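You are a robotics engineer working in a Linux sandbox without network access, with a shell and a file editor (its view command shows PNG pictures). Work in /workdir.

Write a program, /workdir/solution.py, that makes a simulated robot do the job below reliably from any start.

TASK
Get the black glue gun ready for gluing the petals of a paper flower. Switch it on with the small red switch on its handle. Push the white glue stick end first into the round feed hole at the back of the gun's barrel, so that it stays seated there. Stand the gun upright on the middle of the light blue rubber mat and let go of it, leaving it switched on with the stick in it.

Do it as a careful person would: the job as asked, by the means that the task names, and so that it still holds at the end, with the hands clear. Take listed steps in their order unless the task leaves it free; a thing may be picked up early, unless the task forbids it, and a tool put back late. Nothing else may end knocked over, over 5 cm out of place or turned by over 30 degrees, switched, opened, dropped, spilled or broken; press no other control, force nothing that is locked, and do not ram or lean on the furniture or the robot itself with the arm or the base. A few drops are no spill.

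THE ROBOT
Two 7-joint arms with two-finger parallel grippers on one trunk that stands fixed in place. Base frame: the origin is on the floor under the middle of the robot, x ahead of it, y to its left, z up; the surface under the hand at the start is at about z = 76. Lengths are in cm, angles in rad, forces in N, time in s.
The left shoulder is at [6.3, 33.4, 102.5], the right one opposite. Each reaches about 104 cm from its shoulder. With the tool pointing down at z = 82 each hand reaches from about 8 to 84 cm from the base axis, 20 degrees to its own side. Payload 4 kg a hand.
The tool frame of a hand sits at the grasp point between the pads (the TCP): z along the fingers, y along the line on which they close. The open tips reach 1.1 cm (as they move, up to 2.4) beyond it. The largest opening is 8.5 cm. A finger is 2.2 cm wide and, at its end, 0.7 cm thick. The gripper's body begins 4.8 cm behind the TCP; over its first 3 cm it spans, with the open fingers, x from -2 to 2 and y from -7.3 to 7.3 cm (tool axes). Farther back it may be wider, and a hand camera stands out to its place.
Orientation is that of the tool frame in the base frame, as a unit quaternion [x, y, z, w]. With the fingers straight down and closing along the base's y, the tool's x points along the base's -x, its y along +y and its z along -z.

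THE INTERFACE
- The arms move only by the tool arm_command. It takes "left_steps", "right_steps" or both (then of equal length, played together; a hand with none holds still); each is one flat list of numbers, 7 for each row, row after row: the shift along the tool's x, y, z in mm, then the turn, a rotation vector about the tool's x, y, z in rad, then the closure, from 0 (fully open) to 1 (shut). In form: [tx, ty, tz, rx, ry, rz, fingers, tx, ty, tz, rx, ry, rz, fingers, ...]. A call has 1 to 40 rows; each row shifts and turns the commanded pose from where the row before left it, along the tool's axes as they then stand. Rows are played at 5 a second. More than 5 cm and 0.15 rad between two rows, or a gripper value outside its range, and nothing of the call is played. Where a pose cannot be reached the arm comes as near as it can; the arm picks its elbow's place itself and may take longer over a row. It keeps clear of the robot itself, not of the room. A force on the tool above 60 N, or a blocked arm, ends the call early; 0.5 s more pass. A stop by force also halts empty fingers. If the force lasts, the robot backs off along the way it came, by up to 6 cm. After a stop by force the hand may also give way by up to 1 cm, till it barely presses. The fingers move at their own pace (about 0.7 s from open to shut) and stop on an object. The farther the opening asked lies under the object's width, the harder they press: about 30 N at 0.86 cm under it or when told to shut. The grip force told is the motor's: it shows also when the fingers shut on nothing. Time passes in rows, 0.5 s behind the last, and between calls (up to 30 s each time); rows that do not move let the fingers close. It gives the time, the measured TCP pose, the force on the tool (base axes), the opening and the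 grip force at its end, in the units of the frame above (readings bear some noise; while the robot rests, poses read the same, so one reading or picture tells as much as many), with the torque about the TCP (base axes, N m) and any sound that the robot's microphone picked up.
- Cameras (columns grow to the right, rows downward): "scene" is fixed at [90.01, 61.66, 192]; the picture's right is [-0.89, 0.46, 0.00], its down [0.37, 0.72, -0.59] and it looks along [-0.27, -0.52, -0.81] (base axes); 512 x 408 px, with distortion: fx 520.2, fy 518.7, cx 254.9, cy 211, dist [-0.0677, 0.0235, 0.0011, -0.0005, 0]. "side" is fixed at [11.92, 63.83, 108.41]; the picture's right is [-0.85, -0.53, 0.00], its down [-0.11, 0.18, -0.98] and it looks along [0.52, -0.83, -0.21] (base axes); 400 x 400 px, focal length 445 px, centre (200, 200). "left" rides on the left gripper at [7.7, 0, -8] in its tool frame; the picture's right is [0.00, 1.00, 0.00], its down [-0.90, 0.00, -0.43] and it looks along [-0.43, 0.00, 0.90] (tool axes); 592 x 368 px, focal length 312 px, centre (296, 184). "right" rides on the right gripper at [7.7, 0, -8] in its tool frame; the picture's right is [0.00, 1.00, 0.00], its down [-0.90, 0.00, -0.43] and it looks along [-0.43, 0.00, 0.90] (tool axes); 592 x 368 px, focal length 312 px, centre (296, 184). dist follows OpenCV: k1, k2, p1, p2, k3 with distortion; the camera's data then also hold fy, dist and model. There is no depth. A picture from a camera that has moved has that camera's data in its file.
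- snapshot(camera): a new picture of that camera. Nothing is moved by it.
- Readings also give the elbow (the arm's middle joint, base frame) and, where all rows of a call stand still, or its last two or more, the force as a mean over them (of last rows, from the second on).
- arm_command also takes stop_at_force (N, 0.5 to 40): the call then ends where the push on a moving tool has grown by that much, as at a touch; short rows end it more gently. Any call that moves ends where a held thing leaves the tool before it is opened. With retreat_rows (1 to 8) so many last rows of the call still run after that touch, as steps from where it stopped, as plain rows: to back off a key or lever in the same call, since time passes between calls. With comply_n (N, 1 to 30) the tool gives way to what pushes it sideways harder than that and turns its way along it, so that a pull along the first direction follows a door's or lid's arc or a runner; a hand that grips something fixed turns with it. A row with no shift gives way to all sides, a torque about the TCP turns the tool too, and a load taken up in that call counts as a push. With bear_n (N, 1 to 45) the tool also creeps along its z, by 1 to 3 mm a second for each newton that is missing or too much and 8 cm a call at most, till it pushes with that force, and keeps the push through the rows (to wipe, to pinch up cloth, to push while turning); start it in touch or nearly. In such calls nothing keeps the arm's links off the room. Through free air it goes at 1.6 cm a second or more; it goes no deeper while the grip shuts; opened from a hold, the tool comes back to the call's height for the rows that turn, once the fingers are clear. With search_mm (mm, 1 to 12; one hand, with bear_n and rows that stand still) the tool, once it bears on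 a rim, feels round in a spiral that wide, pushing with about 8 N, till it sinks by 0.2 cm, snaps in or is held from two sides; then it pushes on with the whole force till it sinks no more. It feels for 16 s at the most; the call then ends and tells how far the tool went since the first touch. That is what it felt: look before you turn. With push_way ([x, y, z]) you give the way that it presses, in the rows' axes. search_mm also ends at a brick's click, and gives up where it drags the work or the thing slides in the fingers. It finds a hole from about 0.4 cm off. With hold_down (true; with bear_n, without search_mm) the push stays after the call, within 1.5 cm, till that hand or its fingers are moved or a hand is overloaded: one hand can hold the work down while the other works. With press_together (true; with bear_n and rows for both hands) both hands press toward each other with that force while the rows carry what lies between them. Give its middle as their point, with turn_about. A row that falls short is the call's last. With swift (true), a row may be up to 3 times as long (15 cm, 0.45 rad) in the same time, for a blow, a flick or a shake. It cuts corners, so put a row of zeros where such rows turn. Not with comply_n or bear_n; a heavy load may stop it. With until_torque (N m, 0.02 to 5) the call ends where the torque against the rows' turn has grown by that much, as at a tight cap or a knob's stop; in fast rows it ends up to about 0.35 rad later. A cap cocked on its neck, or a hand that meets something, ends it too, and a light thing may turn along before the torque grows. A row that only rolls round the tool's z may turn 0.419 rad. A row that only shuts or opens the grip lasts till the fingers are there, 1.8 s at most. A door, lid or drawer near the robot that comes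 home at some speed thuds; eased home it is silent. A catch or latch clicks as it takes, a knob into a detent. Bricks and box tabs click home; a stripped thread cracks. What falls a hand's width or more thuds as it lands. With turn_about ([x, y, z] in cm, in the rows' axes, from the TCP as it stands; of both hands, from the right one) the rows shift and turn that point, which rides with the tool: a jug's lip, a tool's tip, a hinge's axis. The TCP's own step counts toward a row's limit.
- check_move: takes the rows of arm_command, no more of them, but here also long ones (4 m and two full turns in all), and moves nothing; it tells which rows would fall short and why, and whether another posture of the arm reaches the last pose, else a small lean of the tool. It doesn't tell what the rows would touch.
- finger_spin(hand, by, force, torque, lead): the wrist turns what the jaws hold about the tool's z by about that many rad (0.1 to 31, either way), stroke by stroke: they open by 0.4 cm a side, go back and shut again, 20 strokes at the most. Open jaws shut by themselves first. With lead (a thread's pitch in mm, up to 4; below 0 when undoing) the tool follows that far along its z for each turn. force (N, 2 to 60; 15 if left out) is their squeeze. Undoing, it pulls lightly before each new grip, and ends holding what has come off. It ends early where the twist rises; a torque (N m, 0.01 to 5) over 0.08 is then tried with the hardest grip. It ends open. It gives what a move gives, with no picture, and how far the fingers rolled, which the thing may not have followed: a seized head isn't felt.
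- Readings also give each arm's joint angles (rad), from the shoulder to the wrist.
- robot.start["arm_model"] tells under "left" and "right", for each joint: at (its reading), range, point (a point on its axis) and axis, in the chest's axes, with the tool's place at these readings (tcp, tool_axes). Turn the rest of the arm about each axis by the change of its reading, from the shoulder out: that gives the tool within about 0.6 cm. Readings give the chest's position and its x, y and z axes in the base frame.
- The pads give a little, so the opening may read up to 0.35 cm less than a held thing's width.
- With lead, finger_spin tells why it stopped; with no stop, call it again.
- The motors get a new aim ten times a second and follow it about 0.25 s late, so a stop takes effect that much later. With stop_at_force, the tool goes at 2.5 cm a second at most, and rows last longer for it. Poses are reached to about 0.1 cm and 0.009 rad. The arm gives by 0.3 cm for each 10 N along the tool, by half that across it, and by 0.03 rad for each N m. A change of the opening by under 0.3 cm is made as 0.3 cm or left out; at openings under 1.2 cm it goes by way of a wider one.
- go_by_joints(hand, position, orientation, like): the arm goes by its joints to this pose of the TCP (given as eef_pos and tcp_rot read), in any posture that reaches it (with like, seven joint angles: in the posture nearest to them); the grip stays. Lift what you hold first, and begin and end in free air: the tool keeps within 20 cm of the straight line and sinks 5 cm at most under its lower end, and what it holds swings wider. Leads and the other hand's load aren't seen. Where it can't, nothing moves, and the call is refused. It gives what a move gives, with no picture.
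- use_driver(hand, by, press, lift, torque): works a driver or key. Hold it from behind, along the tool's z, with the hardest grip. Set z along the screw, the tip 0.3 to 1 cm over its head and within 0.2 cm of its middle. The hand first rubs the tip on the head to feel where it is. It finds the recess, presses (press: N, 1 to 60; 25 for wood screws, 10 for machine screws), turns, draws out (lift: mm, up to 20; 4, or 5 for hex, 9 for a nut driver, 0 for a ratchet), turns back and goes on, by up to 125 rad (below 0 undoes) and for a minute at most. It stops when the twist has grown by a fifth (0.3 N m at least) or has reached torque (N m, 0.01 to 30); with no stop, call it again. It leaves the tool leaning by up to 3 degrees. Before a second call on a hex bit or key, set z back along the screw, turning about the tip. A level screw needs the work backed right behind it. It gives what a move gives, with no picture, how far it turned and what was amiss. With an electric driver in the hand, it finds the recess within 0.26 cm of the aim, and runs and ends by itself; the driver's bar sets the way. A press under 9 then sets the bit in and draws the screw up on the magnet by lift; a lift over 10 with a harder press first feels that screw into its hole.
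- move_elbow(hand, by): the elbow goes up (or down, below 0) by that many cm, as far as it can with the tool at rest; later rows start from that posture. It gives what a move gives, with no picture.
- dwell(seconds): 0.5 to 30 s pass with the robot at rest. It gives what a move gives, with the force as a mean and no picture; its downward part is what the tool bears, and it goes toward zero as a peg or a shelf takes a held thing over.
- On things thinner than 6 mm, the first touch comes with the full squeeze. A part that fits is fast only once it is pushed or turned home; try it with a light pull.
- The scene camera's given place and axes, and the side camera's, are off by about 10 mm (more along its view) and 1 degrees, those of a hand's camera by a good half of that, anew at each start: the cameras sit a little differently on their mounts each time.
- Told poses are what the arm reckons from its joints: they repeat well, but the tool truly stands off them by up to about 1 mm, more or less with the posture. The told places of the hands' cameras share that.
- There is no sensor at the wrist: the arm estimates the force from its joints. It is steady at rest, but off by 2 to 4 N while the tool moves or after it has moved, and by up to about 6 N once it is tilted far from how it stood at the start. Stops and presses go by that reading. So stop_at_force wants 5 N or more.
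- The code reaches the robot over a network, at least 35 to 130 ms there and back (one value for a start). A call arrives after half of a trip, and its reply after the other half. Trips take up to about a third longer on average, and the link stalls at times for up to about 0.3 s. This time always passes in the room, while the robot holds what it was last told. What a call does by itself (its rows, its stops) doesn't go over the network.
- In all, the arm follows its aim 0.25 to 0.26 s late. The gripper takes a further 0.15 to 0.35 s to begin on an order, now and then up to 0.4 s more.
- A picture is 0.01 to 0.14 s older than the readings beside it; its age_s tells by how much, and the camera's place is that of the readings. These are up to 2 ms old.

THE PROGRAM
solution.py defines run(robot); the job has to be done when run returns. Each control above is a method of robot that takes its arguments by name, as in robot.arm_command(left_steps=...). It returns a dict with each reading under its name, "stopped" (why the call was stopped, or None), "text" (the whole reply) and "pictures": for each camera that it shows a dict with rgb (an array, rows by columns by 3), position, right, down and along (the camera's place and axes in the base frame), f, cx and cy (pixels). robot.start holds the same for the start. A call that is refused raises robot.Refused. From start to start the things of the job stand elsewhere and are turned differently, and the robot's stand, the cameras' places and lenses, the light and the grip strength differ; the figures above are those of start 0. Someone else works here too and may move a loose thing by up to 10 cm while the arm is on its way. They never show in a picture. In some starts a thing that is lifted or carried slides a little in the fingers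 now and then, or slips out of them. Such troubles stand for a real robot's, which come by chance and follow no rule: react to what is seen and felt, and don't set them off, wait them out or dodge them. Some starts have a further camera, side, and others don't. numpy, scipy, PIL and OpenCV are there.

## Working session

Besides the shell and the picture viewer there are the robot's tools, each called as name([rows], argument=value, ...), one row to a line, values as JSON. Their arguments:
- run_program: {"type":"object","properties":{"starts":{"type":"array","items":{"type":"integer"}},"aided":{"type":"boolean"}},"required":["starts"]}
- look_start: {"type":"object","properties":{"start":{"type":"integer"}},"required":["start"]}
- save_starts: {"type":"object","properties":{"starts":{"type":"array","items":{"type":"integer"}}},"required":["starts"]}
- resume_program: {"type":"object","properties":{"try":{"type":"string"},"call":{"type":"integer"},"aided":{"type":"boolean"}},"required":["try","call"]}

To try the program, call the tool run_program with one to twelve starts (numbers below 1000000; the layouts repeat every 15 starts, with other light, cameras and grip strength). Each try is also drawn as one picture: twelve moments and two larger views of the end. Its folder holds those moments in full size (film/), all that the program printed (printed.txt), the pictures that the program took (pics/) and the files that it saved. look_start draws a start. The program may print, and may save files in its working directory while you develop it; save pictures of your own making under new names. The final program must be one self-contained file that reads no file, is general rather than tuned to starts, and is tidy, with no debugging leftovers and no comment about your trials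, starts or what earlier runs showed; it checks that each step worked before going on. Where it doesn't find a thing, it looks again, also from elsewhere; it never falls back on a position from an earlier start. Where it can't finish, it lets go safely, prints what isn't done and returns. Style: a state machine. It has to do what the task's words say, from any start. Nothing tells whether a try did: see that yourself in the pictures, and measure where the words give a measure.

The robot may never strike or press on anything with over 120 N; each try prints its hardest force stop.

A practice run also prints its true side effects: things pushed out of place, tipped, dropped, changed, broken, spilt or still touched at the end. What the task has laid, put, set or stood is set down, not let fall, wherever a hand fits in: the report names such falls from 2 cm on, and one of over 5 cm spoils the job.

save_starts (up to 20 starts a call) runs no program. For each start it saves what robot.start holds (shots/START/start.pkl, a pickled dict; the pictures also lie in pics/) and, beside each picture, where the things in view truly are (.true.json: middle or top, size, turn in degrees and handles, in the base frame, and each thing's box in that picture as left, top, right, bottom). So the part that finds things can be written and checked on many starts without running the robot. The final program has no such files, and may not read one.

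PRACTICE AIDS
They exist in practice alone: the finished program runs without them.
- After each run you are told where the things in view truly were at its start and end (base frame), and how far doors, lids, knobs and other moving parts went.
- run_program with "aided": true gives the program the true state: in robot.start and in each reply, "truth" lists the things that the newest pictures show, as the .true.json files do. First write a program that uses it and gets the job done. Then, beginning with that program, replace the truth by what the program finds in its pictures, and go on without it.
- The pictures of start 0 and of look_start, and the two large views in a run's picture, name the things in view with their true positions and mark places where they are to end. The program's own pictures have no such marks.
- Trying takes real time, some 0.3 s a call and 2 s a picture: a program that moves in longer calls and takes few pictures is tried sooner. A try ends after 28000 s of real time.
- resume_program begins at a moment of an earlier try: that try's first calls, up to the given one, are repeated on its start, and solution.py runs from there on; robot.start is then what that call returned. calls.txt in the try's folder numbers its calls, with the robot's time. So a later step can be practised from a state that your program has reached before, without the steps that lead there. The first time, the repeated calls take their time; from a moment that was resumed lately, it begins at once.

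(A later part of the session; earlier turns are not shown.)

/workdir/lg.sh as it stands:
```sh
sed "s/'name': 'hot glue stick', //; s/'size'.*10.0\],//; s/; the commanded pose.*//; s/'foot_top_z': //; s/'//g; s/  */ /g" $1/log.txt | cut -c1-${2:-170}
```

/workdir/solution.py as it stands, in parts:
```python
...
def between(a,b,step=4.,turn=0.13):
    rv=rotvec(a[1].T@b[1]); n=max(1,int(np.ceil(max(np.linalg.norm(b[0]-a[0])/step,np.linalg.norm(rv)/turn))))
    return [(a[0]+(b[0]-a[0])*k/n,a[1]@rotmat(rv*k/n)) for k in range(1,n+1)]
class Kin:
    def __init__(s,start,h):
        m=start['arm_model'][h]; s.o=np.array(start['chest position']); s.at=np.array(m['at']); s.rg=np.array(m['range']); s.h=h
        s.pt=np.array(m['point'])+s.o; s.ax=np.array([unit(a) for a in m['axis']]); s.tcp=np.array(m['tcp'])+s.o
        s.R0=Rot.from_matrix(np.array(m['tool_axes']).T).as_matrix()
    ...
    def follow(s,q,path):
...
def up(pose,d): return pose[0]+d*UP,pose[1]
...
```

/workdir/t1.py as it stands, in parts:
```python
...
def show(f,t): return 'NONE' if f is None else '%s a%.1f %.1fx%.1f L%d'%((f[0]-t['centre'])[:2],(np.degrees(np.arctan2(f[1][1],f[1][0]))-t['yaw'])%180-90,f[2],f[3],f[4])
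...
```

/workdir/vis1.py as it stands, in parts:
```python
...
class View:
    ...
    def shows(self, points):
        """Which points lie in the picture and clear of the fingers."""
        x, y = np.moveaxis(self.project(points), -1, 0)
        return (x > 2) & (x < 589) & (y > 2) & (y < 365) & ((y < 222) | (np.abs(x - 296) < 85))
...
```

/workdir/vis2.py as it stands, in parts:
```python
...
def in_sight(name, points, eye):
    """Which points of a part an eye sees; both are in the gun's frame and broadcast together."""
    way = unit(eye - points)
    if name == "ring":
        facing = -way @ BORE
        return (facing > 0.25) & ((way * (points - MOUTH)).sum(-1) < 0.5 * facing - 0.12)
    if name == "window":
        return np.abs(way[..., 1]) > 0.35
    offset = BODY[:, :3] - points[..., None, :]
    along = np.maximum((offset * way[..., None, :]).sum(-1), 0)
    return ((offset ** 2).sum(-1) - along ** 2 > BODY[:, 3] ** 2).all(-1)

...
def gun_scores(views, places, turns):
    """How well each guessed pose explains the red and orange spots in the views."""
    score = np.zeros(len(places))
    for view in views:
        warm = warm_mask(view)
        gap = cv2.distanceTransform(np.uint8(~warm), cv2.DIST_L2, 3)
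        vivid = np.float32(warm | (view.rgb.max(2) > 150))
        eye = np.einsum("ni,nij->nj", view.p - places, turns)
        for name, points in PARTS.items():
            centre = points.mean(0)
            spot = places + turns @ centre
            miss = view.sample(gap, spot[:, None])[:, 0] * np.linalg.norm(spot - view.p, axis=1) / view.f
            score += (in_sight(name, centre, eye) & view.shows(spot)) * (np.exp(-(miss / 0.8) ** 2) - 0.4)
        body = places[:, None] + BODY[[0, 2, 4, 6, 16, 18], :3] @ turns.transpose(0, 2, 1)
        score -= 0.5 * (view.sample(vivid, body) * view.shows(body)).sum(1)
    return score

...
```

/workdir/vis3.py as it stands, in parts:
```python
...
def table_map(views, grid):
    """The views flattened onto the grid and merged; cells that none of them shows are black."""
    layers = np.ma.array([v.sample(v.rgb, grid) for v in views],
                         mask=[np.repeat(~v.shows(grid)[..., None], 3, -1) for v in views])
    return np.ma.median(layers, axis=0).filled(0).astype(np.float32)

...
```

View /workdir/start0/pics/000_scene.png

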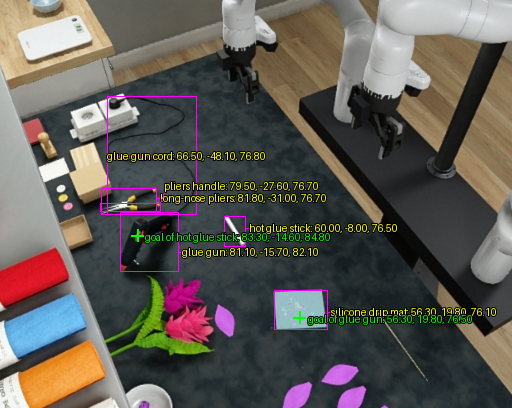

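```bash
cd /workdir; cat > tmp1.py <<'E'
import pickle,numpy as np,cv2
S=pickle.load(open('runs/012_start2/shots.pkl','rb'))
print([(i,s[0],s[4]) for i,s in enumerate(S)])
ims=[s[1]['rgb'] for s in S if s[4] in('before pinch','before stick','stick held','aligned','before hold','released')]
ims=[(255*(i/255.)**0.75).astype(np.uint8) for i in ims][:6]
cv2.imwrite('v/m.png',np.vstack([np.hstack(ims[i:i+2]) for i in range(0,6,2)])[...,::-1])
E
python3 tmp1.py; sh lg.sh runs/012_start2 130 | grep -v "^ gun" | head -90
```

```text
[(0, 'left', 'survey'), (1, 'left', 'survey'), (2, 'left', 'survey'), (3, 'left', 'survey'), (4, 'left', 'survey'), (5, 'left', 'survey'), (6, 'right', 'survey'), (7, 'right', 'survey'), (8, 'right', 'survey'), (9, 'right', 'survey'), (10, 'right', 'survey'), (11, 'right', 'survey'), (12, 'scene', 'survey'), (13, 'right', 'over gun'), (14, 'right', 'before gun'), (15, 'right', 'held'), (16, 'right', 'carried'), (17, 'right', 'carried'), (18, 'right', 'carried'), (19, 'right', 'carried'), (20, 'scene', 'placed'), (21, 'right', 'off'), (22, 'right', 'off'), (23, 'right', 'off'), (24, 'right', 'before pinch'), (25, 'right', 'after pinch'), (26, 'right', 'on'), (27, 'right', 'on'), (28, 'scene', 'on'), (29, 'right', 'over stick'), (30, 'right', 'before stick'), (31, 'right', 'stick held'), (32, 'right', 'stick carried'), (33, 'right', 'stick carried'), (34, 'right', 'stick carried'), (35, 'right', 'stick carried'), (36, 'left', 'side'), (37, 'right', 'side'), (38, 'left', 'side'), (39, 'right', 'side'), (40, 'left', 'before hold'), (41, 'right', 'holding'), (42, 'right', 'aligned'), (43, 'right', 'inserted')]
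1.8 right park [ 38. -42.03 108.03] err [ 0. -0.03 0.03] 0.007 F [0.5, -1.0, 0.5] gap 8.53 0.0 
2.7 left enter [ 47.33 18.57 111.46] err [0.02 0.02 0.04] 0.003 F [-0.4, -0.5, -0.6] gap 8.53 0.0 
4.5 left enter [54.46 18.63 95.95] err [-0.03 0.08 -0.06] 0.006 F [-0.7, 0.0, 0.6] gap 8.53 0.1 
7.5 left joints [51.97 30.6 99.29] err [ 0.01 0.02 -0.03] 0.005 F [-1.0, -2.1, -2.3] gap 8.53 0.0 
 [-0.97 1.02 -1.52 1.5 0.5 1.31 2.46] [-0.972 1.012 -1.506 1.499 0.489 1.304 2.47 ] 0.5
9.1 left enter [38.85 18.92 99.53] err [-0.05 0.09 -0.06] 0.010 F [-0.8, 0.2, 1.0] gap 8.53 0.0 
13.7 left joints [55. 9.09 98.49] err [-0.04 -0.03 -0.04] 0.004 F [0.7, 1.0, 0.9] gap 8.53 0.1 
 [ 0.32 0.75 -0.47 1.04 0.43 1.56 1.71] [ 0.321 0.745 -0.469 1.044 0.433 1.559 1.709] 0.69
15.3 left enter [ 59.22 17.29 101.65] err [-0.03 -0.02 -0.04] 0.006 F [-0.6, 0.4, -1.2] gap 8.53 0.1 
17.7 left park [ 38.07 36.09 108.11] err [0.07 0.09 0.11] 0.004 F [0.9, 0.1, 0.8] gap 8.53 0.0 
21.4 right joints [ 47.33 -18.57 111.46] err [ 0.02 -0.02 0.04] 0.004 F [-1.0, 0.8, -0.8] gap 8.53 0.0 
 [-0.25 0.39 -0.84 1.28 0.23 1.56 2.45] [-0.255 0.391 -0.846 1.285 0.229 1.557 2.454] 0.58
23.0 right enter [ 54.46 -18.5 95.92] err [-0.03 0.05 -0.09] 0.002 F [-0.9, 1.5, 1.2] gap 8.53 0.0 
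25.9 right joints [ 51.97 -30.57 99.37] err [0.01 0.01 0.05] 0.004 F [0.3, -0.1, 0.8] gap 8.53 0.1 
 [-0.97 1.02 -1.52 1.5 0.5 1.31 2.46] [-0.972 1.018 -1.51 1.496 0.489 1.306 2.471] 0.49
27.6 right enter [ 38.87 -18.82 99.47] err [-0.03 0.01 -0.12] 0.009 F [-1.2, 1.0, 1.8] gap 8.53 0.0 
32.2 right joints [55.03 -9.1 98.53] err [-0.01 0.02 0. ] 0.005 F [-1.5, 1.1, -1.6] gap 8.53 0.1 
 [ 0.32 0.75 -0.47 1.04 0.43 1.56 1.71] [ 0.319 0.742 -0.464 1.047 0.424 1.553 1.714] 0.68
33.8 right enter [ 59.27 -17.27 101.78] err [0.02 0.04 0.09] 0.006 F [-1.0, 1.4, -2.5] gap 8.53 0.1 
36.4 right park [ 37.97 -42.01 107.91] err [-0.03 -0.01 -0.09] 0.004 F [-1.1, -0.8, 1.8] gap 8.53 0.0 
PLAN right (-1.7, 5.15, 60, -1) [54. 2. 76.] 90.0
38.9 left park [ 37.95 36. 107.99] err [-0.05 0. -0.01] 0.000 F [0.7, 0.4, 0.8] gap 8.53 0.2 
42.4 right enter [ 72.11 -11.11 99. ] err [-0.02 0.04 0. ] 0.006 F [-0.5, 2.2, 0.7] gap 8.53 0.1 
43.8 right move [ 72.26 -11.16 87.58] err [ 0.13 -0.01 -0.07] 0.008 F [0.2, 0.6, -1.3] gap 6.53 0.0 
45.2 right move [ 75.61 -10.56 81.65] err [ 0.03 -0.02 0.07] 0.004 F [0.0, 1.7, 1.9] gap 6.53 0.0 
46.8 right grip [ 75.5 -10.54 81.65] F [-0.5, 0.5, -1.1] gap 2.92 27.7 
 INHAND glue gun [2.05 0.12 0.67] tilt 1 z [75.9, 88.2] stand 0.8
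47.8 right carry [ 75.62 -10.55 85.55] err [ 0.04 -0.01 -0.03] 0.004 F [-0.6, 0.6, -3.3] gap 2.92 28.1 
 INHAND glue gun [2.04 0.11 0.65] tilt 0 z [79.9, 92.0] stand 0.2
50.0 right carry [66.6 -6.73 85.51] err [-0.05 -0.11 -0.07] 0.004 F [-1.6, -0.3, -2.4] gap 2.92 28.0 
 INHAND glue gun [1.93 0.02 0.67] tilt 1 z [79.8, 92.0] stand 0.2
52.3 right carry [58.22 -2.29 85.64] err [0.06 0.02 0.06] 0.008 F [-0.4, 0.7, -1.7] gap 2.92 28.1 
 INHAND glue gun [1.89 0.04 0.67] tilt 1 z [80.0, 92.1] stand 0.2
53.9 right carry [5.399e+01 4.000e-02 8.547e+01] err [-0.01 -0.01 -0.11] 0.008 F [-0.2, 0.0, -2.5] gap 2.92 27.6 
 INHAND glue gun [1.91 0.01 0.62] tilt 1 z [79.7, 92.1] stand 0.2
56.2 right down [53.98 0.15 81.69] err [-0.02 0.1 0.11] 0.007 F [-0.6, 1.9, -0.4] gap 2.92 28.2 
57.3 right grip [53.98 0.15 81.7 ] F [-1.1, 2.1, 0.7] gap 3.84 0.0 
58.5 right grip [53.98 0.15 81.69] F [-1.0, 2.1, 0.6] gap 6.53 0.1 
60.2 right move [54.01 -3.25 98.98] err [ 0.08 0.09 -0.02] 0.008 F [0.3, 0.8, 0.9] gap 6.53 0.0 
63.5 right enter [47.78 8.36 96.7 ] err [ 0.01 -0.03 0.02] 0.003 F [-0.1, 2.6, 0.9] gap 6.53 0.0 
66.7 right joints [48.37 -3.03 96.62] err [ 0.05 -0.06 0.02] 0.004 F [2.1, 1.4, 0.5] gap 6.53 0.1 
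 [-0.29 0.82 -1.39 1.68 0.83 1. 2.09] [-0.286 0.817 -1.379 1.679 0.829 0.993 2.096] 0.55
68.1 right enter [43.33 3.04 94.84] err [ 0.04 -0.06 -0.07] 0.001 F [1.3, 0.6, 0.3] gap 6.53 0.0 
71.7 right enter [54.08 -7.71 99.07] err [-0.02 0.1 0.07] 0.009 F [-0.7, 1.9, 0.1] gap 6.53 0.0 
73.0 right move [54.1 -7.73 86.85] err [ 0. 0.08 -0.09] 0.006 F [-0.8, 1.7, -0.7] gap 5.03 0.1 
74.5 right move [54.1 -3.75 80.03] err [0. 0.06 0.02] 0.006 F [0.1, -0.1, 0.7] gap 5.03 0.1 
75.6 right grip [54.12 -3.8 80.07] F [0.2, 1.3, -0.2] gap 3.16 17.9 heard: click
76.8 right grip [54.12 -3.8 80.06] F [0.1, 1.2, -0.2] gap 5.0 0.1 
77.7 right move [54.1 -7.78 86.96] err [0. 0.03 0.02] 0.004 F [0.6, 0.4, -0.7] gap 5.0 0.1 
79.3 right move [54.1 -7.89 98.98] err [ 0. -0.08 -0.02] 0.002 F [-1.7, 0.2, -0.8] gap 4.96 0.0 
82.7 right enter [48.3 -2.93 96.62] err [-0.02 0.04 0.02] 0.004 F [0.2, -0.3, 0.0] gap 5.0 0.1 
84.1 right enter [43.44 3.06 94.98] err [ 0.15 -0.04 0.07] 0.005 F [0.0, 1.9, 0.4] gap 5.0 0.1 
87.7 right enter [71. -4.82 98.76] err [-0.08 0.06 -0.24] 0.011 F [-0.9, -0.1, -0.7] gap 5.0 0.1 
89.1 right move [75.13 -4.14 85.82] err [ 0.13 -0.04 0.18] 0.006 F [0.0, 1.7, 0.5] gap 3.47 0.1 
90.5 right move [75.02 -0.09 79.15] err [ 0.02 0.01 -0.16] 0.005 F [-0.8, 2.2, -1.2] gap 3.47 0.0 
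91.4 right move [74.94 -0.11 78.7 ] err [-0.06 -0.01 -0.01] 0.005 F [0.9, 1.3, 1.0] gap 3.47 0.0 
92.8 right grip [74.93 -0.1 78.69] F [1.0, 0.3, 0.5] gap 1.09 27.8 
 INHAND hot glue stick [0.73 0.08 2.94] tilt 90 z [76.0, 77.1] stand 0.9
93.8 right lift stick [75.05 -0.15 83.75] err [ 0.05 -0.05 0.04] 0.003 F [1.3, 0.7, -0.2] gap 1.09 27.3 
 INHAND hot glue stick [0.74 0.04 3.02] tilt 90 z [81.0, 82.1] stand 0.9
95.4 right lift stick [71.17 -1.12 96.94] err [ 0.04 -0.02 -0.06] 0.005 F [-0.8, 0.0, 0.1] gap 1.09 28.4 
 INHAND hot glue stick [0.76 0.05 2.91] tilt 90 z [94.3, 95.3] stand 0.9
97.3 right lift stick [54.02 -6.17 98.18] err [-0.02 -0.04 0.06] 0.008 F [-0.4, 0.8, -0.1] gap 1.09 27.7 
 INHAND hot glue stick [0.79 0.08 2.98] tilt 46 z [91.3, 99.0] stand 0.9
98.3 right lift stick [54.13 -2.39 94.6 ] err [ 0.03 0.11 -0.08] 0.008 F [-0.5, -0.3, 0.9] gap 1.09 28.5 
 INHAND hot glue stick [0.72 0.07 2.91] tilt 46 z [87.7, 95.4] stand 0.9
101.9 left enter [ 41.95 2.08 100.43] err [-0.05 0.13 0.04] 0.004 F [-0.4, -1.4, 0.2] gap 8.53 0.1 
104.2 left enter [ 44.28 1.54 102.24] err [ 0.03 -0.15 0.02] 0.006 F [0.4, -0.4, -0.1] gap 8.53 0.1 
106.3 left move [ 44.26 26.77 102.07] err [-0.02 0.07 0.07] 0.003 F [-0.4, -1.9, 1.6] gap 8.53 0.1 
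119.7 left joints [ 54.58 26.73 102.03] err [-0.01 0.03 0.03] 0.006 F [-1.9, -0.7, -0.6] gap 8.53 0.0 
 [-0.74 0.7 -0.84 1.41 -0.2 1.25 -1.46] [-0.714 0.682 -0.787 1.415 -0.248 1.262 -1.424] 0.67
121.7 left move [54.48 13.58 88.19] err [-0.02 0.02 -0.02] 0.004 F [-1.8, -0.8, 0.7] gap 6.53 0.1 
123.1 left move [54.44 8.39 82.05] err [ 0.03 -0.03 -0.03] 0.005 F [-1.7, -1.5, -0.5] gap 6.53 0.1 
124.7 left grip [54.4 8.41 82.06] F [-1.7, -1.6, -0.7] gap 3.09 27.2 
125.5 right move [54.27 -1.86 93.97] err [ 0.05 0.02 -0.02] 0.007 F [0.1, 0.3, -0.6] gap 1.09 27.5 
127.8 right insert [54.24 -0.74 93.11] err [-0.04 -2.2 2.28] 0.003 F [-1.9, 0.4, -2.1] gap 1.09 28.1 stopped in row 9 (right hand)
 k 2.57
RIMTraceback (most recent call last):
  File "/workdir/tmp1.py", line 6, in <module>
    cv2.imwrite('v/m.png',np.vstack([np.hstack(ims[i:i+2]) for i in range(0,6,2)])[...,::-1])
                          ~~~~~~~~~^^^^^^^^^^^^^^^^^^^^^^^^^^^^^^^^^^^^^^^^^^^^^^^
    return _nx.concatenate(arrs, 0, dtype=dtype, casting=casting)
           ~~~~~~~~~~~~~~~^^^^^^^^^^^^^^^^^^^^^^^^^^^^^^^^^^^^^^^
ValueError: all the input array dimensions except for the concatenation axis must match exactly, but along dimension 1, the array at index 0 has size 1184 and the array at index 2 has size 592
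```

View /workdir/v/m.png

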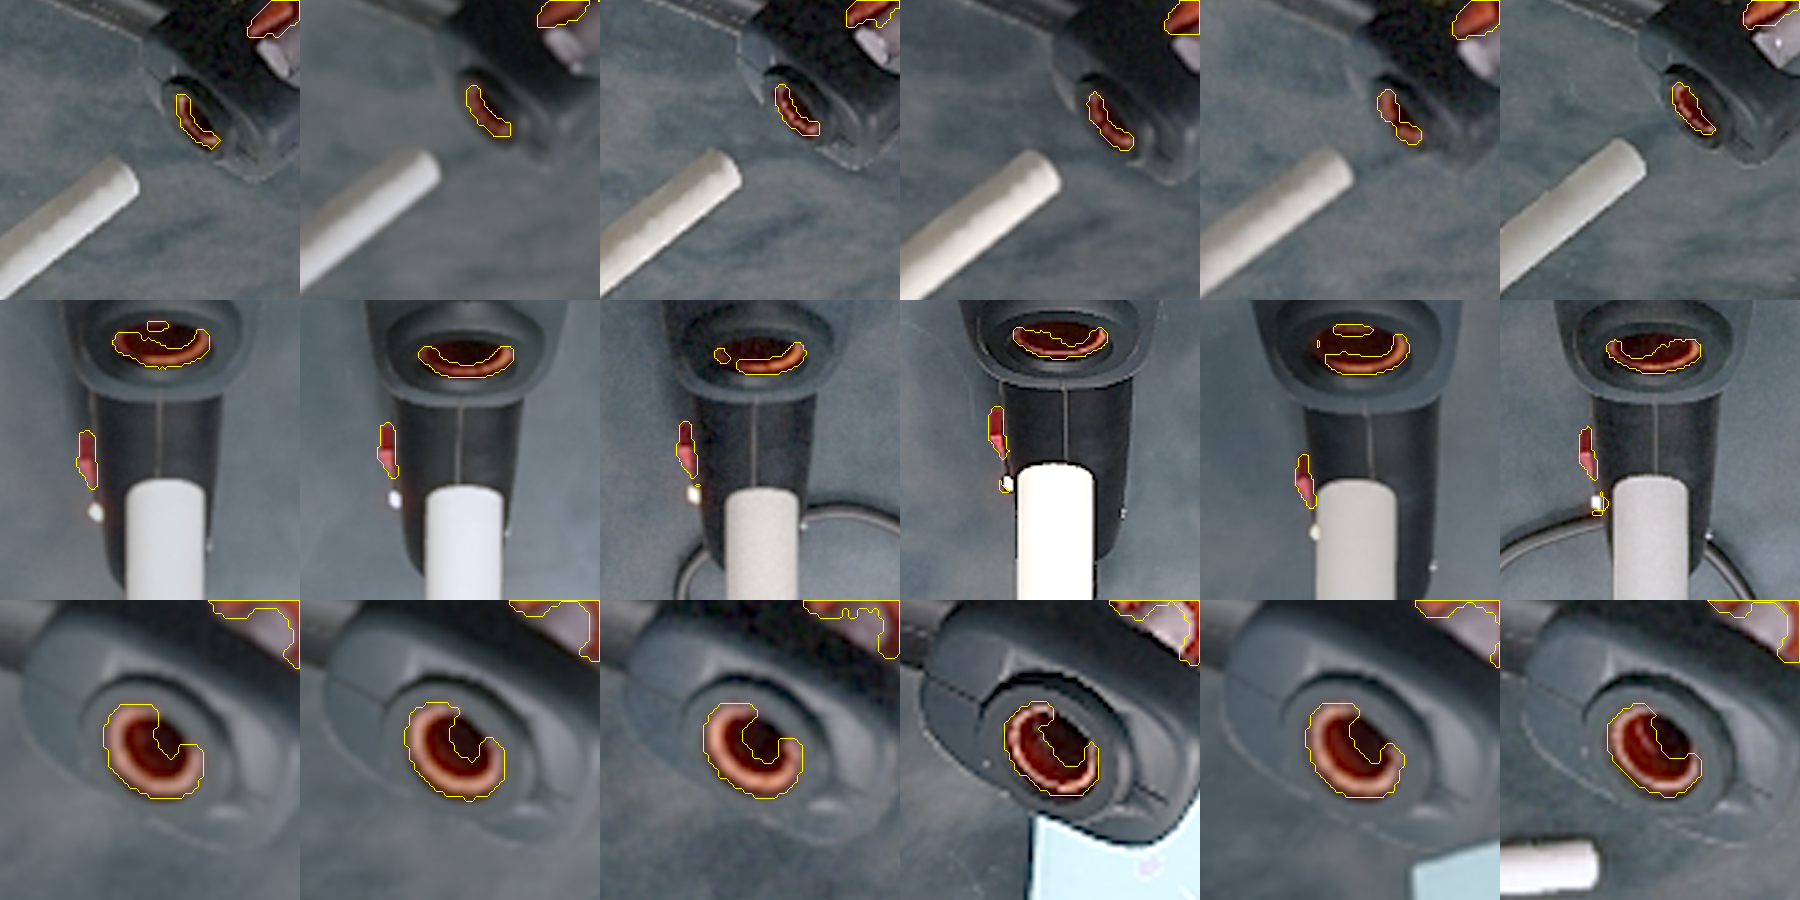

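```bash
cd /workdir; sed -i "s/'before hold','released'/'before hold','holding'/" tmp1.py; python3 tmp1.py >/dev/null
```

```text
(no output)
```

View /workdir/v/m.png

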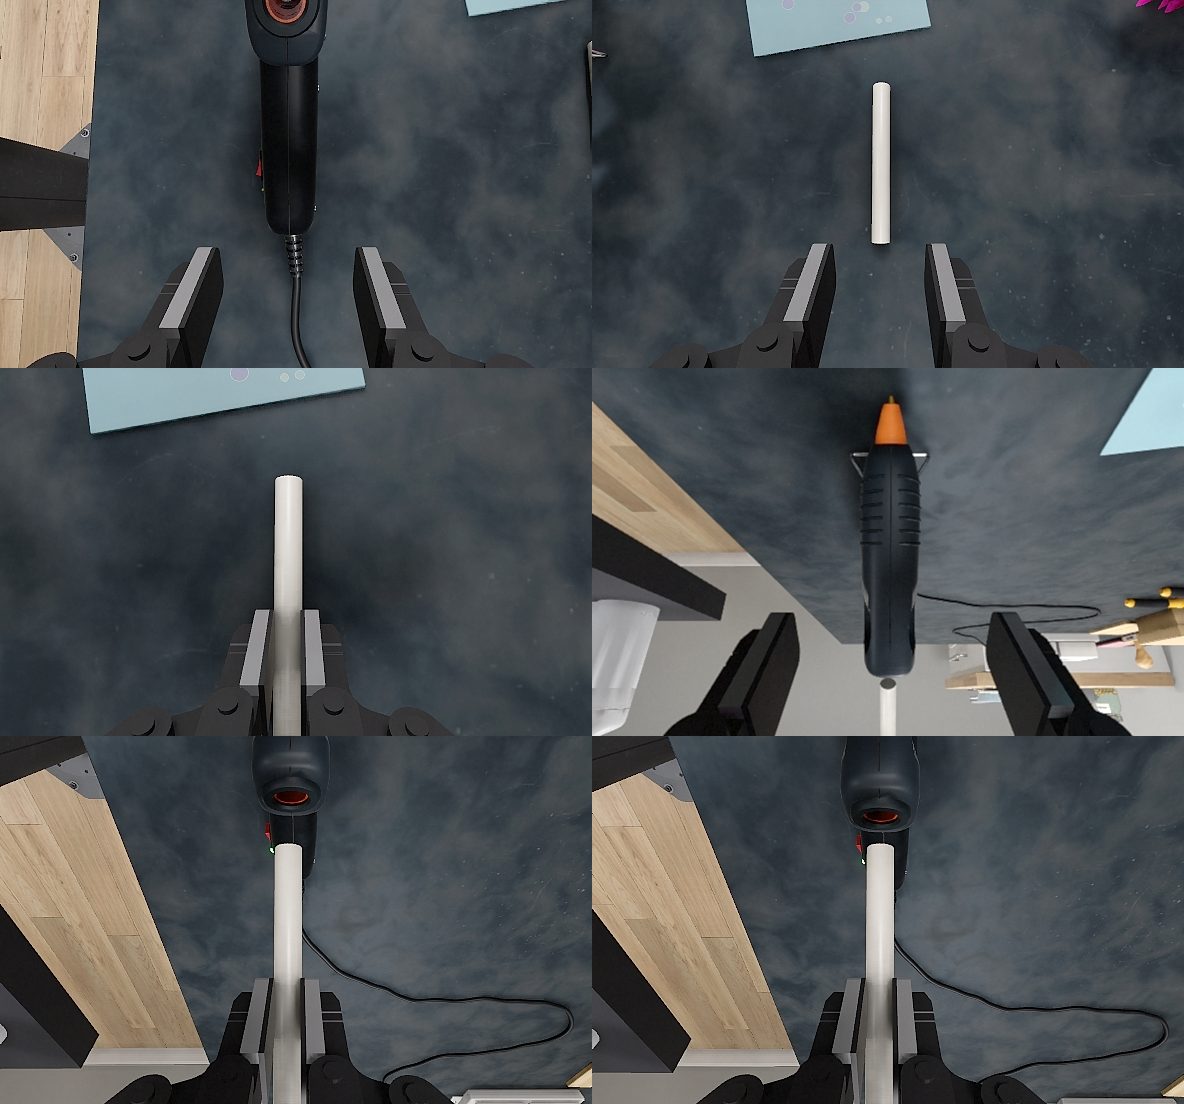

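```bash
cd /workdir; mkdir -p src; cat > src/a_geometry.py <<'E'
"""Get a glue gun ready: switch it on, push the glue stick in and stand it on its mat.

The gun is first carried to a free spot that both hands reach. There the right hand pinches
the switch and feeds the stick in while the left hand holds the barrel. Everything is found
with the hand cameras, and the gun is inspected after each step to decide on the next one.
Lengths are in cm and forces in N.
"""
from collections import Counter, namedtuple
from enum import Enum, auto
from itertools import product

import cv2
import numpy as np
from scipy.optimize import least_squares
from scipy.spatial.transform import Rotation

FORWARD, ACROSS, UP = np.eye(3)
TABLE = 76.0


class Setback(Exception):
    """A step did not go as planned."""


# ---------------------------------------------------------------- geometry

def unit(v):
    v = np.asarray(v, float)
    return v / np.linalg.norm(v, axis=-1, keepdims=True)


def rotmat(vector):
    return cv2.Rodrigues(np.asarray(vector, float))[0]


def rotvec(matrix):
    return cv2.Rodrigues(np.ascontiguousarray(matrix))[0].ravel()


def spin(axis, degrees):
    return rotmat(axis * np.radians(degrees))


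def frame(z, y):
    """Axes with the given z, and a y as near the given one as can be."""
    z = unit(z)
    y = unit(y - z * (y @ z))
    return np.column_stack([np.cross(y, z), y, z])


def bearing(v):
    return np.degrees(np.arctan2(v[1], v[0]))


def wrapped(degrees, lowest=-180, period=360):
    return (degrees - lowest) % period + lowest


class Pose:
    """A frame: its origin p and its axes, the columns of R."""

    def __init__(self, p, R=np.eye(3)):
        self.p, self.R = np.array(p, float), R

    def __matmul__(self, other):
        return Pose(self.at(other.p), self.R @ other.R)

    @property
    def heading(self):
        return bearing(self.R[:, 0])

    def inverse(self):
        return Pose(-self.p @ self.R, self.R.T)

    def at(self, points):
        return self.p + np.asarray(points, float) @ self.R.T

    def local(self, points):
        return (points - self.p) @ self.R

    def moved(self, shift):
        return Pose(self.p + shift, self.R)

    def back(self, distance):
        return self.moved(-distance * self.R[:, 2])

    def nudged(self, x):
        """This pose shifted by x[:3] and turned by x[3:], both in its own axes."""
        return self @ Pose(x[:3], rotmat(x[3:]))

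    def steps_to(self, goal, length, angle):
        turn = rotvec(self.R.T @ goal.R)
        count = int(max(np.linalg.norm(goal.p - self.p) / length, np.linalg.norm(turn) / angle)) + 1
        return [Pose(self.p + (goal.p - self.p) * t, self.R @ rotmat(turn * t))
                for t in np.arange(1, count + 1) / count]


def level(place, heading, height=TABLE):
    return Pose([place[0], place[1], height], spin(UP, heading))


def circle(centre, axis, radius, count):
    t = np.linspace(0, 2 * np.pi, count, endpoint=False)[:, None]
    return centre + radius * (np.cos(t) * ACROSS + np.sin(t) * np.cross(axis, ACROSS))


def plate(corners, sides, count):
    """Points on the two faces of a four-cornered plate whose corners are (forward, up)."""
    a, b, c, d = np.array(corners, float)
    flat = np.linspace(np.linspace(a, b, count), np.linspace(d, c, count), count).reshape(-1, 2)
    return np.concatenate([np.insert(flat, 1, side, axis=1) for side in sides])


# ---------------------------------------------------------------- the things

# The gun's frame lies on the table under its middle: x toward the nozzle, y to its left, z up.
MOUTH = Pose([0.45, 0, 10.7], spin(ACROSS, 43.5))
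BORE = MOUTH.R[:, 0]
SEAT_DEPTH = 2.85
LAMP = np.array([-5.7, 1.6, 2.75])
RING = circle(0.17 * FORWARD, FORWARD, 0.85, 32)
WARM_PARTS = {
    "ring": MOUTH.at(circle(0.17 * FORWARD, FORWARD, 0.72, 24)),
    "nozzle": MOUTH.at(np.concatenate([circle(k * FORWARD, FORWARD, radius, 8) for k, radius in
                                       ((13.0, 0.55), (13.5, 0.48), (14.0, 0.36), (14.5, 0.2))])),
    "rocker": plate([(-4.55, 2.9), (-3.2, 3.7), (-3.65, 4.5), (-5.0, 3.7)], (1.6, 1.85), 3),
    "trigger": plate([(-0.4, 1.15), (0.05, 0.8), (3.5, 4.3), (1.4, 5.25)], (-0.4, 0.4), 7),
    "window": plate([(1.9, 8.2), (2.7, 8.0), (4.9, 7.6), (4.0, 6.3)], (-0.5, 0.5), 3),
}
PART_SPREAD = {"ring": 0.05, "nozzle": 0.06, "rocker": 0.07, "trigger": 0.15, "window": 0.4}

# Balls (x, y, z, radius) that fill the gun's body and a hand.
BODY = np.concatenate([np.linspace([-6.5, 0, 2.4, 1.5], [1.6, 0, 6.6, 1.5], 10),
                       np.linspace([0.9, 0, 8.9, 1.5], [7.3, 0, 3.4, 1.5], 9),
                       np.linspace([2.0, 0, 10.2, 1.5], [7.8, 0, 4.0, 1.5], 9),
                       np.linspace([8.3, 0, 3.2, 1.45], [9.2, 0, 2.4, 1.15], 3)])
HAND = np.array([[0, 0, 0, 3.2], [0, -4.5, -5.5, 3], [0, 4.5, -5.5, 3], [8, -2.5, -10, 2.5], [8, 2.5, -10, 2.5],
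                 [0, 0, -11, 5.5], [4, 0, -15, 5], [0, 0, -21, 5.5]])

# The stick's frame lies in its middle, with x toward the end that goes into the gun.
STICK_LENGTH, STICK_RADIUS = 10.0, 0.55
TIP = STICK_LENGTH / 2 * FORWARD
STICK = np.concatenate([circle(end, FORWARD, STICK_RADIUS, 32) for end in (-TIP, TIP)])
MAT_SIZE, MAT_THICKNESS = np.array([12.0, 10.0]), 0.2


def grasp_at(forward, up, slope, roll, short=0.5):
    """The hand astride a point of the gun, its fingers sloping down toward the nozzle."""
    return Pose([forward, 0, up], frame(spin(ACROSS, slope)[:, 0], roll * ACROSS)).back(short)


HANDLE_GRASPS = [grasp_at(-1.7, 5.15, slope, roll) for roll in (-1, 1) for slope in (60, 50, 70, 40)]
BARREL_GRASPS = [grasp_at(5.9, 5.7, slope, roll) for roll in (-1, 1) for slope in (130, 120, 140, 110)]
# One pad on the raised end of the rocker, the other on the far side of the handle.
PINCHES = [grasp_at(-5.3 + 0.87 * k, 2.98 + 0.5 * k, 60, -1, 1.2) for k in (0, 0.3, -0.2, 0.5)]
# The pads' corners hold the stick behind its middle, so that the camera looks along it.
STICK_GRASP = Pose([-2, 0, -0.47], frame(spin(ACROSS, 54)[:, 0], ACROSS)) @ Pose([-1.1, 0, -2.4])


def fed(depth, aside=0.0, above=0.0):
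    """The stick along the gun's bore, with its tip so deep in the feed hole."""
    return MOUTH @ Pose(np.array([depth, aside, above]) - TIP)


def clearance(hand, gun):
    gaps = np.linalg.norm(hand.at(HAND[:, :3])[:, None] - gun.at(BODY[:, :3]), axis=-1)
    return (gaps - HAND[:, 3:] - BODY[:, 3]).min()


E
cat > src/b_vision.py <<'E'
# ---------------------------------------------------------------- pictures

CLOTH_COLOUR = np.array([58.0, 66.0, 72.0])


class View:
    """A hand camera's picture, with the camera's place in the room."""

    def __init__(self, picture, gap, mount, gain):
        self.raw = picture["rgb"].astype(np.float32)
        self.f, self.gap = picture["f"], gap
        self.centre = np.array([picture["cx"], picture["cy"]]) - 0.5
        axes = np.column_stack([picture["right"], picture["down"], picture["along"]])
        self.told = Pose(picture["position"], Rotation.from_matrix(axes).as_matrix())
        self.eye = self.told.nudged(mount)
        self.rgb = self.raw * np.float32(gain)

    def project(self, points):
        q = self.eye.local(points)
        return self.f * q[..., :2] / np.maximum(q[..., 2:], 1e-3) + self.centre

    def scale(self, point):
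        """Pixels per cm at a point."""
        return self.f / np.linalg.norm(point - self.eye.p, axis=-1)

    def on_plane(self, pixels, point, normal=UP):
        xy = (np.asarray(pixels, float) - self.centre) / self.f
        rays = np.concatenate([xy, np.ones_like(xy[..., :1])], -1) @ self.eye.R.T
        return self.eye.p + rays * ((point - self.eye.p) @ normal / (rays @ normal))[..., None]

    def shows(self, points):
        """Which points lie in the picture and clear of the fingers."""
        x, y = np.moveaxis(np.abs(self.project(points) - self.centre), -1, 0)
        over_fingers = self.project(points)[..., 1] < self.centre[1] + 34
        return (x < self.centre[0] - 2) & (y < self.centre[1] - 2) & (over_fingers | (x < 10.5 * self.gap - 5))

    def sample(self, image, points):
        return pixels_at(image, self.project(points))

    def warm(self):
        """Mask of the red and orange pixels."""
        r, g, b = np.moveaxis(cv2.GaussianBlur(self.rgb, (0, 0), 0.6), -1, 0)
        return (r - g > np.maximum(16, 0.22 * r)) & (g - b < 0.45 * (r - b)) & (b - g < 0.2 * (r - g))

    def whiteness(self):
        return self.rgb.min(2)

    def redness(self):
        return 2 * (self.rgb[..., 0] - self.rgb[..., 2])


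def pixels_at(image, pixels):
    x, y = np.moveaxis(np.float32(pixels), -1, 0)
    return cv2.remap(image, x, y, cv2.INTER_LINEAR, borderMode=cv2.BORDER_REPLICATE)


def table_grid(centre, half, cell, height=TABLE):
    steps = np.arange(-half, half + cell / 2, cell)
    x, y = np.meshgrid(centre[0] + steps, centre[1] + steps)
    return np.stack([x, y, np.full_like(x, height)], -1)


def table_map(views, grid):
    """The views flattened onto the grid and merged; cells that none of them shows are black."""
    layers = np.ma.array([view.sample(view.rgb, grid) for view in views],
                         mask=[np.repeat(~view.shows(grid)[..., None], 3, -1) for view in views])
    return np.ma.median(layers, axis=0).filled(0).astype(np.float32)


# ---------------------------------------------------------------- camera calibration

def cloth_pattern(view, grid, cell):
    """The cloth's fine pattern flattened onto the grid, and where the view shows it well."""
    flat = view.sample(np.log(view.raw.mean(2) + 8), grid)
    fine = cv2.GaussianBlur(flat, (0, 0), 0.12 / cell) - cv2.GaussianBlur(flat, (0, 0), 0.8 / cell)
    steep = unit(view.eye.p - grid)[..., 2] > 0.45
    return np.tanh(fine / 0.08), np.uint8(view.shows(grid) & steep)


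def pattern_shifts(first, second, reach, size=16):
    """Rows of (row, column, shift in x, shift in y) at which two flattened patterns match."""
    (a, seen_a), (b, seen_b) = first, second
    shared = cv2.erode(seen_a & seen_b, np.ones((2 * size + 9,) * 2, np.uint8))
    edge, found = size + reach, []
    for i, j in product(range(edge, len(a) - edge, size), repeat=2):
        if not shared[i, j]:
            continue
        match = cv2.matchTemplate(b[i - edge:i + edge + 1, j - edge:j + edge + 1],
                                  a[i - size:i + size + 1, j - size:j + size + 1], cv2.TM_CCOEFF_NORMED)
        _, best, _, (x, y) = cv2.minMaxLoc(match)
        if best < 0.75 or min(x, y) == 0 or max(x, y) == 2 * reach:
            continue
        w = match[y - 1:y + 2, x - 1:x + 2]
        skew = (w[2, 2] + w[0, 0] - w[0, 2] - w[2, 0]) / 4
        bend = -np.array([[w[1, 0] - 2 * w[1, 1] + w[1, 2], skew], [skew, w[0, 1] - 2 * w[1, 1] + w[2, 1]]])
        low, high = np.linalg.eigvalsh(bend)
        if low > max(0.2 * high, 0):
            peak = np.linalg.solve(bend, [(w[1, 2] - w[1, 0]) / 2, (w[2, 1] - w[0, 1]) / 2])
            found.append([i, j, x - reach + peak[0], y - reach + peak[1]])
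    return np.array(found)


def calibrate(views, centre, cell=0.125):
    """How a camera really sits on its hand, found by making its views of the cloth agree.

    Returns the mount's correction and the colour gains, and applies both to the views.
    """
    def misfit(mount):
        for view in views:
            view.eye = view.told.nudged(mount)
        errors = [(b.project(a.on_plane(in_a, TABLE * UP)) - in_b).ravel() for a, b, in_a, in_b in pairs]
        return np.concatenate(errors + [mount[:3], 50 * mount[3:]])

    mount, grid, pairs = np.zeros(6), table_grid(centre, 25, cell), []
    for reach in (20, 5, 3):
        misfit(mount)
        patterns, pairs = [cloth_pattern(view, grid, cell) for view in views], []
        for i, j in zip(*np.triu_indices(len(views), 1)):
            shifts = pattern_shifts(patterns[j], patterns[i], reach)
            if len(shifts) > 2:
                at = grid[shifts[:, 0].astype(int), shifts[:, 1].astype(int)]
                moved = at + cell * np.insert(shifts[:, 2:], 2, 0, axis=1)
                pairs.append((views[j], views[i], views[j].project(at), views[i].project(moved)))
        for scale in (5, 1.5, 0.5):
            mount = least_squares(misfit, mount, loss="cauchy", f_scale=scale, x_scale=[1] * 3 + [0.02] * 3).x
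    errors = misfit(mount)
    if len(errors) < 100 or np.median(np.abs(errors)) > 1:
        raise Setback("the camera's views of the cloth do not agree")
    grid = table_grid(centre, 14, 0.5)
    cloth = np.concatenate([view.sample(view.raw, grid)[view.shows(grid)] for view in views])
    gain = CLOTH_COLOUR / np.median(cloth, axis=0)
    for view in views:
        view.rgb = view.raw * np.float32(gain)
    return mount, gain


# ---------------------------------------------------------------- finding the gun

GunFit = namedtuple("GunFit", "pose found missing kinds")
Sighting = namedtuple("Sighting", "view name point pixel share")


def in_sight(name, points, eye):
    """Which points of a part an eye sees; both are in the gun's frame and broadcast together."""
    way = unit(eye - points)
    if name == "ring":
        facing = -way @ BORE
        return (facing > 0.25) & ((way * (points - WARM_PARTS[name].mean(0))).sum(-1) < 0.5 * facing - 0.12)
    if name == "window":
        return np.abs(way[..., 1]) > 0.35
    offset = BODY[:, :3] - points[..., None, :]
    along = np.maximum((offset * way[..., None, :]).sum(-1), 0)
    return ((offset ** 2).sum(-1) - along ** 2 > BODY[:, 3] ** 2).all(-1)


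def gun_scores(view, places, turns):
    """How well each pose explains the view: warm spots at the gun's red parts, a dark body between."""
    warm = view.warm()
    distance = cv2.distanceTransform(np.uint8(~warm), cv2.DIST_L2, 3)
    eyes = np.einsum("ni,nij->nj", view.eye.p - places, turns)
    body = places[:, None] + BODY[[0, 2, 4, 6, 16, 18], :3] @ turns.transpose(0, 2, 1)
    vivid = np.float32(warm | (view.rgb.max(2) > 150))
    score = -0.5 * (view.sample(vivid, body) * view.shows(body)).sum(1)
    for name, points in WARM_PARTS.items():
        spots = places + turns @ points.mean(0)
        miss = view.sample(distance, spots[:, None])[:, 0] / view.scale(spots)
        score += (in_sight(name, points.mean(0), eyes) & view.shows(spots)) * (np.exp(-(miss / 0.8) ** 2) - 0.4)
    return score


def gun_guesses(views, count=5):
    """The likeliest poses of a standing gun among those that put one of its parts on a warm spot."""
    turns = np.array([spin(UP, heading) for heading in range(0, 360, 6)])
    places = []
    for view, name in product(views, ("ring", "nozzle", "trigger")):
        _, _, stats, centres = cv2.connectedComponentsWithStats(np.uint8(view.warm()))
        anchor = WARM_PARTS[name].mean(0)
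        spots = view.on_plane(centres[(stats[:, 4] > 3) & (stats[:, 4] < 900)], (TABLE + anchor[2]) * UP)
        places += [spot - turns @ anchor for spot in spots if 0 < view.eye.local(spot)[2] < 80]
    ranked = []
    for first in range(0, len(places), 400):
        batch = places[first:first + 400]
        at, axes = np.concatenate(batch), np.tile(turns, (len(batch), 1, 1))
        score = sum(gun_scores(view, at, axes) for view in views)
        ranked += [(score[i], Pose(at[i], axes[i])) for i in np.argsort(-score)[:300]]
    guesses = []
    for _, gun in sorted(ranked, key=lambda entry: -entry[0]):
        if len(guesses) < count and all(apart(gun, other) > 3 for other in guesses):
            guesses.append(gun)
    return guesses


def apart(gun, other):
    return np.linalg.norm(gun.at(BODY[:, :3]) - other.at(BODY[:, :3]), axis=1).max()


def hull_centre(pixels):
    moments = cv2.moments(cv2.convexHull(np.float32(pixels)))
    if moments["m00"] < 1:
        return np.mean(pixels, axis=0), moments["m00"]
    return np.array([moments["m10"], moments["m01"]]) / moments["m00"], moments["m00"]


def sightings(view, gun, gate):
    """Each part that the view should show, with the pixel at which it is seen (None if it is not)."""
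    expected = {name: points[in_sight(name, points, gun.local(view.eye.p))] for name, points in WARM_PARTS.items()}
    expected = {name: gun.at(points) for name, points in expected.items()
                if len(points) > 2 and view.shows(gun.at(points)).all()}
    if not expected:
        return []
    middle = gun.at(5 * UP)
    warm = np.argwhere(view.warm())[:, ::-1]
    warm = warm[np.linalg.norm(warm - view.project(middle), axis=1) < 20 * view.scale(middle)]
    gaps = np.array([np.linalg.norm(warm[:, None] - view.project(points), axis=-1).min(1)
                     for points in expected.values()])
    found = []
    for k, (name, points) in enumerate(expected.items()):
        own = warm[(gaps.argmin(0) == k) & (gaps[k] < (gate + 0.3) * view.scale(points[0]))]
        centre, area = hull_centre(view.project(points))
        point = gun.local(view.on_plane(centre, points.mean(0), view.eye.R[:, 2]))
        pixel = hull_centre(own)[0] if len(own) > max(2, 0.15 * area) else None
        found.append(Sighting(view, name, point, pixel, len(points) / len(WARM_PARTS[name])))
    return found


def fit_gun(views, guess):
    """Move a standing gun until its red and orange parts lie where the views show them."""
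    def misfit(x):
        gun, rows = guess.nudged(x), [x * [0.1, 0.1, 5, 40, 40, 0.5]]
        for s in seen:
            spread = PART_SPREAD[s.name] / s.share * s.view.scale(gun.at(s.point))
            rows.append((s.view.project(gun.at(s.point)) - s.pixel) / np.hypot(spread, 0.5))
        return np.concatenate(rows)

    x = np.zeros(6)
    for gate in (1.2, 0.7, 0.4, 0.3):
        expected = [s for view in views for s in sightings(view, guess.nudged(x), gate)]
        seen = [s for s in expected if s.pixel is not None]
        x = least_squares(misfit, x, loss="soft_l1", x_scale=[1] * 3 + [0.1] * 3).x
    errors = np.linalg.norm(misfit(x)[6:].reshape(-1, 2), axis=1)
    good = [s for s, error in zip(seen, errors) if error < 3]
    missing = sum(s.share > 0.5 for s in expected) - sum(s.share > 0.5 for s in good)
    return GunFit(guess.nudged(x), len(good), missing, len({s.name for s in good}))


def upright(gun):
    return level(gun.at(5 * UP), gun.heading)


def gun_is_at(view, gun):
    """Whether the parts that the view should show are where this pose puts them."""
    seen = [s.pixel is not None and np.linalg.norm(view.project(gun.at(s.point)) - s.pixel)
            < (0.6 + PART_SPREAD[s.name]) * view.scale(gun.at(s.point)) for s in sightings(view, gun, 0.8)]
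    return 2 * sum(seen) >= max(len(seen), 1)


def lamp_glow(views, gun):
    """Brightness of the lamp beside the switch, the middle one of the views that face it."""
    lamp, glows = gun.at(LAMP), []
    for view in views:
        if unit(gun.local(view.eye.p) - LAMP)[1] > 0.3 and view.shows(lamp):
            around = view.project(lamp) + np.stack(np.mgrid[-5:6, -5:6], -1)
            glows.append(np.sort(pixels_at(view.raw[..., 1], around.round()).ravel())[-4])
    return np.median(glows) if glows else 0.0


# ---------------------------------------------------------------- finding the stick and the mat

def outline(view, shape, pose):
    """Points around a convex shape's outline in a view, and their outward directions in the picture."""
    corners = shape[cv2.convexHull(np.float32(view.project(pose.at(shape))), returnPoints=False)[:, 0]]
    points = np.concatenate([np.linspace(a, b, int(1.5 * np.linalg.norm(b - a)) + 1, endpoint=False)
                             for a, b in zip(corners, np.roll(corners, -1, 0))])
    pixels = view.project(pose.at(points))
    tangents = unit(unit(np.roll(pixels, -1, 0) - pixels) + unit(pixels - np.roll(pixels, 1, 0)))
    return points, pixels, tangents[:, ::-1] * [1, -1]


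def outer_edges(image, pixels, normals, reach):
    """How far along each normal the image falls from bright to dark; NaN where it does not."""
    steps = np.arange(-reach - 1, reach + 1.01, 0.25)
    edges = []
    for profile in pixels_at(image, pixels[:, None] + steps[:, None] * normals[:, None]):
        bright = profile[:len(steps) * 3 // 4].argmax()
        dark = profile[bright:].min()
        threshold = dark + 0.4 * (profile[bright] - dark)
        i = bright + np.argmax(profile[bright:] <= threshold)
        sharp = profile[bright] - dark > 35
        edges.append(np.interp(threshold, profile[[i, i - 1]], steps[[i, i - 1]]) if sharp else np.nan)
    return np.array(edges)


def fit_outline(views, shade, shape, guess, stiffness, reaches=(10, 6, 3, 3)):
    """Move a bright convex shape onto its edges in the views; also tells what share of them fits."""
    def misfit(x):
        pose = guess.nudged(x)
        errors = [((view.project(pose.at(points)) - pixels) * normals).sum(1) for view, points, pixels, normals in edges]
        return np.concatenate([x * stiffness] + errors)

    x = np.zeros(6)
    for reach in reaches:
        edges, total = [], 0
        for view in views:
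            points, pixels, normals = outline(view, shape, guess.nudged(x))
            shift = outer_edges(shade(view), pixels, normals, reach)
            ok = np.isfinite(shift)
            edges.append((view, points[ok], (pixels + shift[:, None] * normals)[ok], normals[ok]))
            total += len(points)
        x = least_squares(misfit, x, loss="soft_l1", f_scale=0.5, x_scale=[1] * 3 + [0.1] * 3).x
    return guess.nudged(x), (np.abs(misfit(x)[6:]) < 1.2).sum() / total


def fit_lying_stick(views, guess):
    stick, share = fit_outline(views, View.whiteness, STICK, guess, [0.2, 0.2, 50, 100, 200, 1])
    return level(stick.p, stick.heading, TABLE + STICK_RADIUS) if share > 0.55 else None


def find_stick(views, near, span):
    """The white stick lying on the table, or None."""
    cell = 0.1
    grid = table_grid(near, span, cell, TABLE + STICK_RADIUS)
    white = table_map(views, grid).min(2)
    for threshold in (150, 120, 180, 95, 210):
        for contour in cv2.findContours(np.uint8(white > threshold), cv2.RETR_LIST, cv2.CHAIN_APPROX_NONE)[0]:
            corners = grid[0, 0, :2] + cell * cv2.boxPoints(cv2.minAreaRect(contour))
            short, long = sorted([corners[1] - corners[0], corners[3] - corners[0]], key=np.linalg.norm)
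            length, width = np.linalg.norm(long), np.linalg.norm(short)
            if (abs(length - STICK_LENGTH) < 1 and 0.5 < width < 1.7
                    and cv2.contourArea(contour) * cell ** 2 > 0.65 * length * width):
                return level(corners.mean(0), bearing(long), TABLE + STICK_RADIUS)
    return None


def find_mat(views, near, span):
    """The rectangle of the mat's size that best covers the light blue on the table, or None."""
    cell = 0.25
    grid = table_grid(near, span, cell, TABLE + MAT_THICKNESS)
    blue = np.zeros(grid.shape[:2], np.float32)
    for view in views:
        r, g, b = np.moveaxis(view.sample(view.rgb, grid), -1, 0)
        blue = np.maximum(blue, (g > 120) & (g > 1.05 * r) & (b > 1.1 * r) & view.shows(grid))
    offsets, best, mat = table_grid((0, 0), 10, cell), 0.25, None
    for heading in range(0, 180, 2):
        outside = (np.abs((offsets @ spin(UP, heading))[..., :2]) - MAT_SIZE / 2).max(-1)
        template = np.clip(-outside / cell, -1, 1) * (outside < 1.5) * cell ** 2 / MAT_SIZE.prod()
        _, score, _, (j, i) = cv2.minMaxLoc(cv2.filter2D(blue, -1, template))
        if score > best:
            best, mat = score, Pose(grid[i, j], spin(UP, heading))
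    return mat


def free_room(views, grid):
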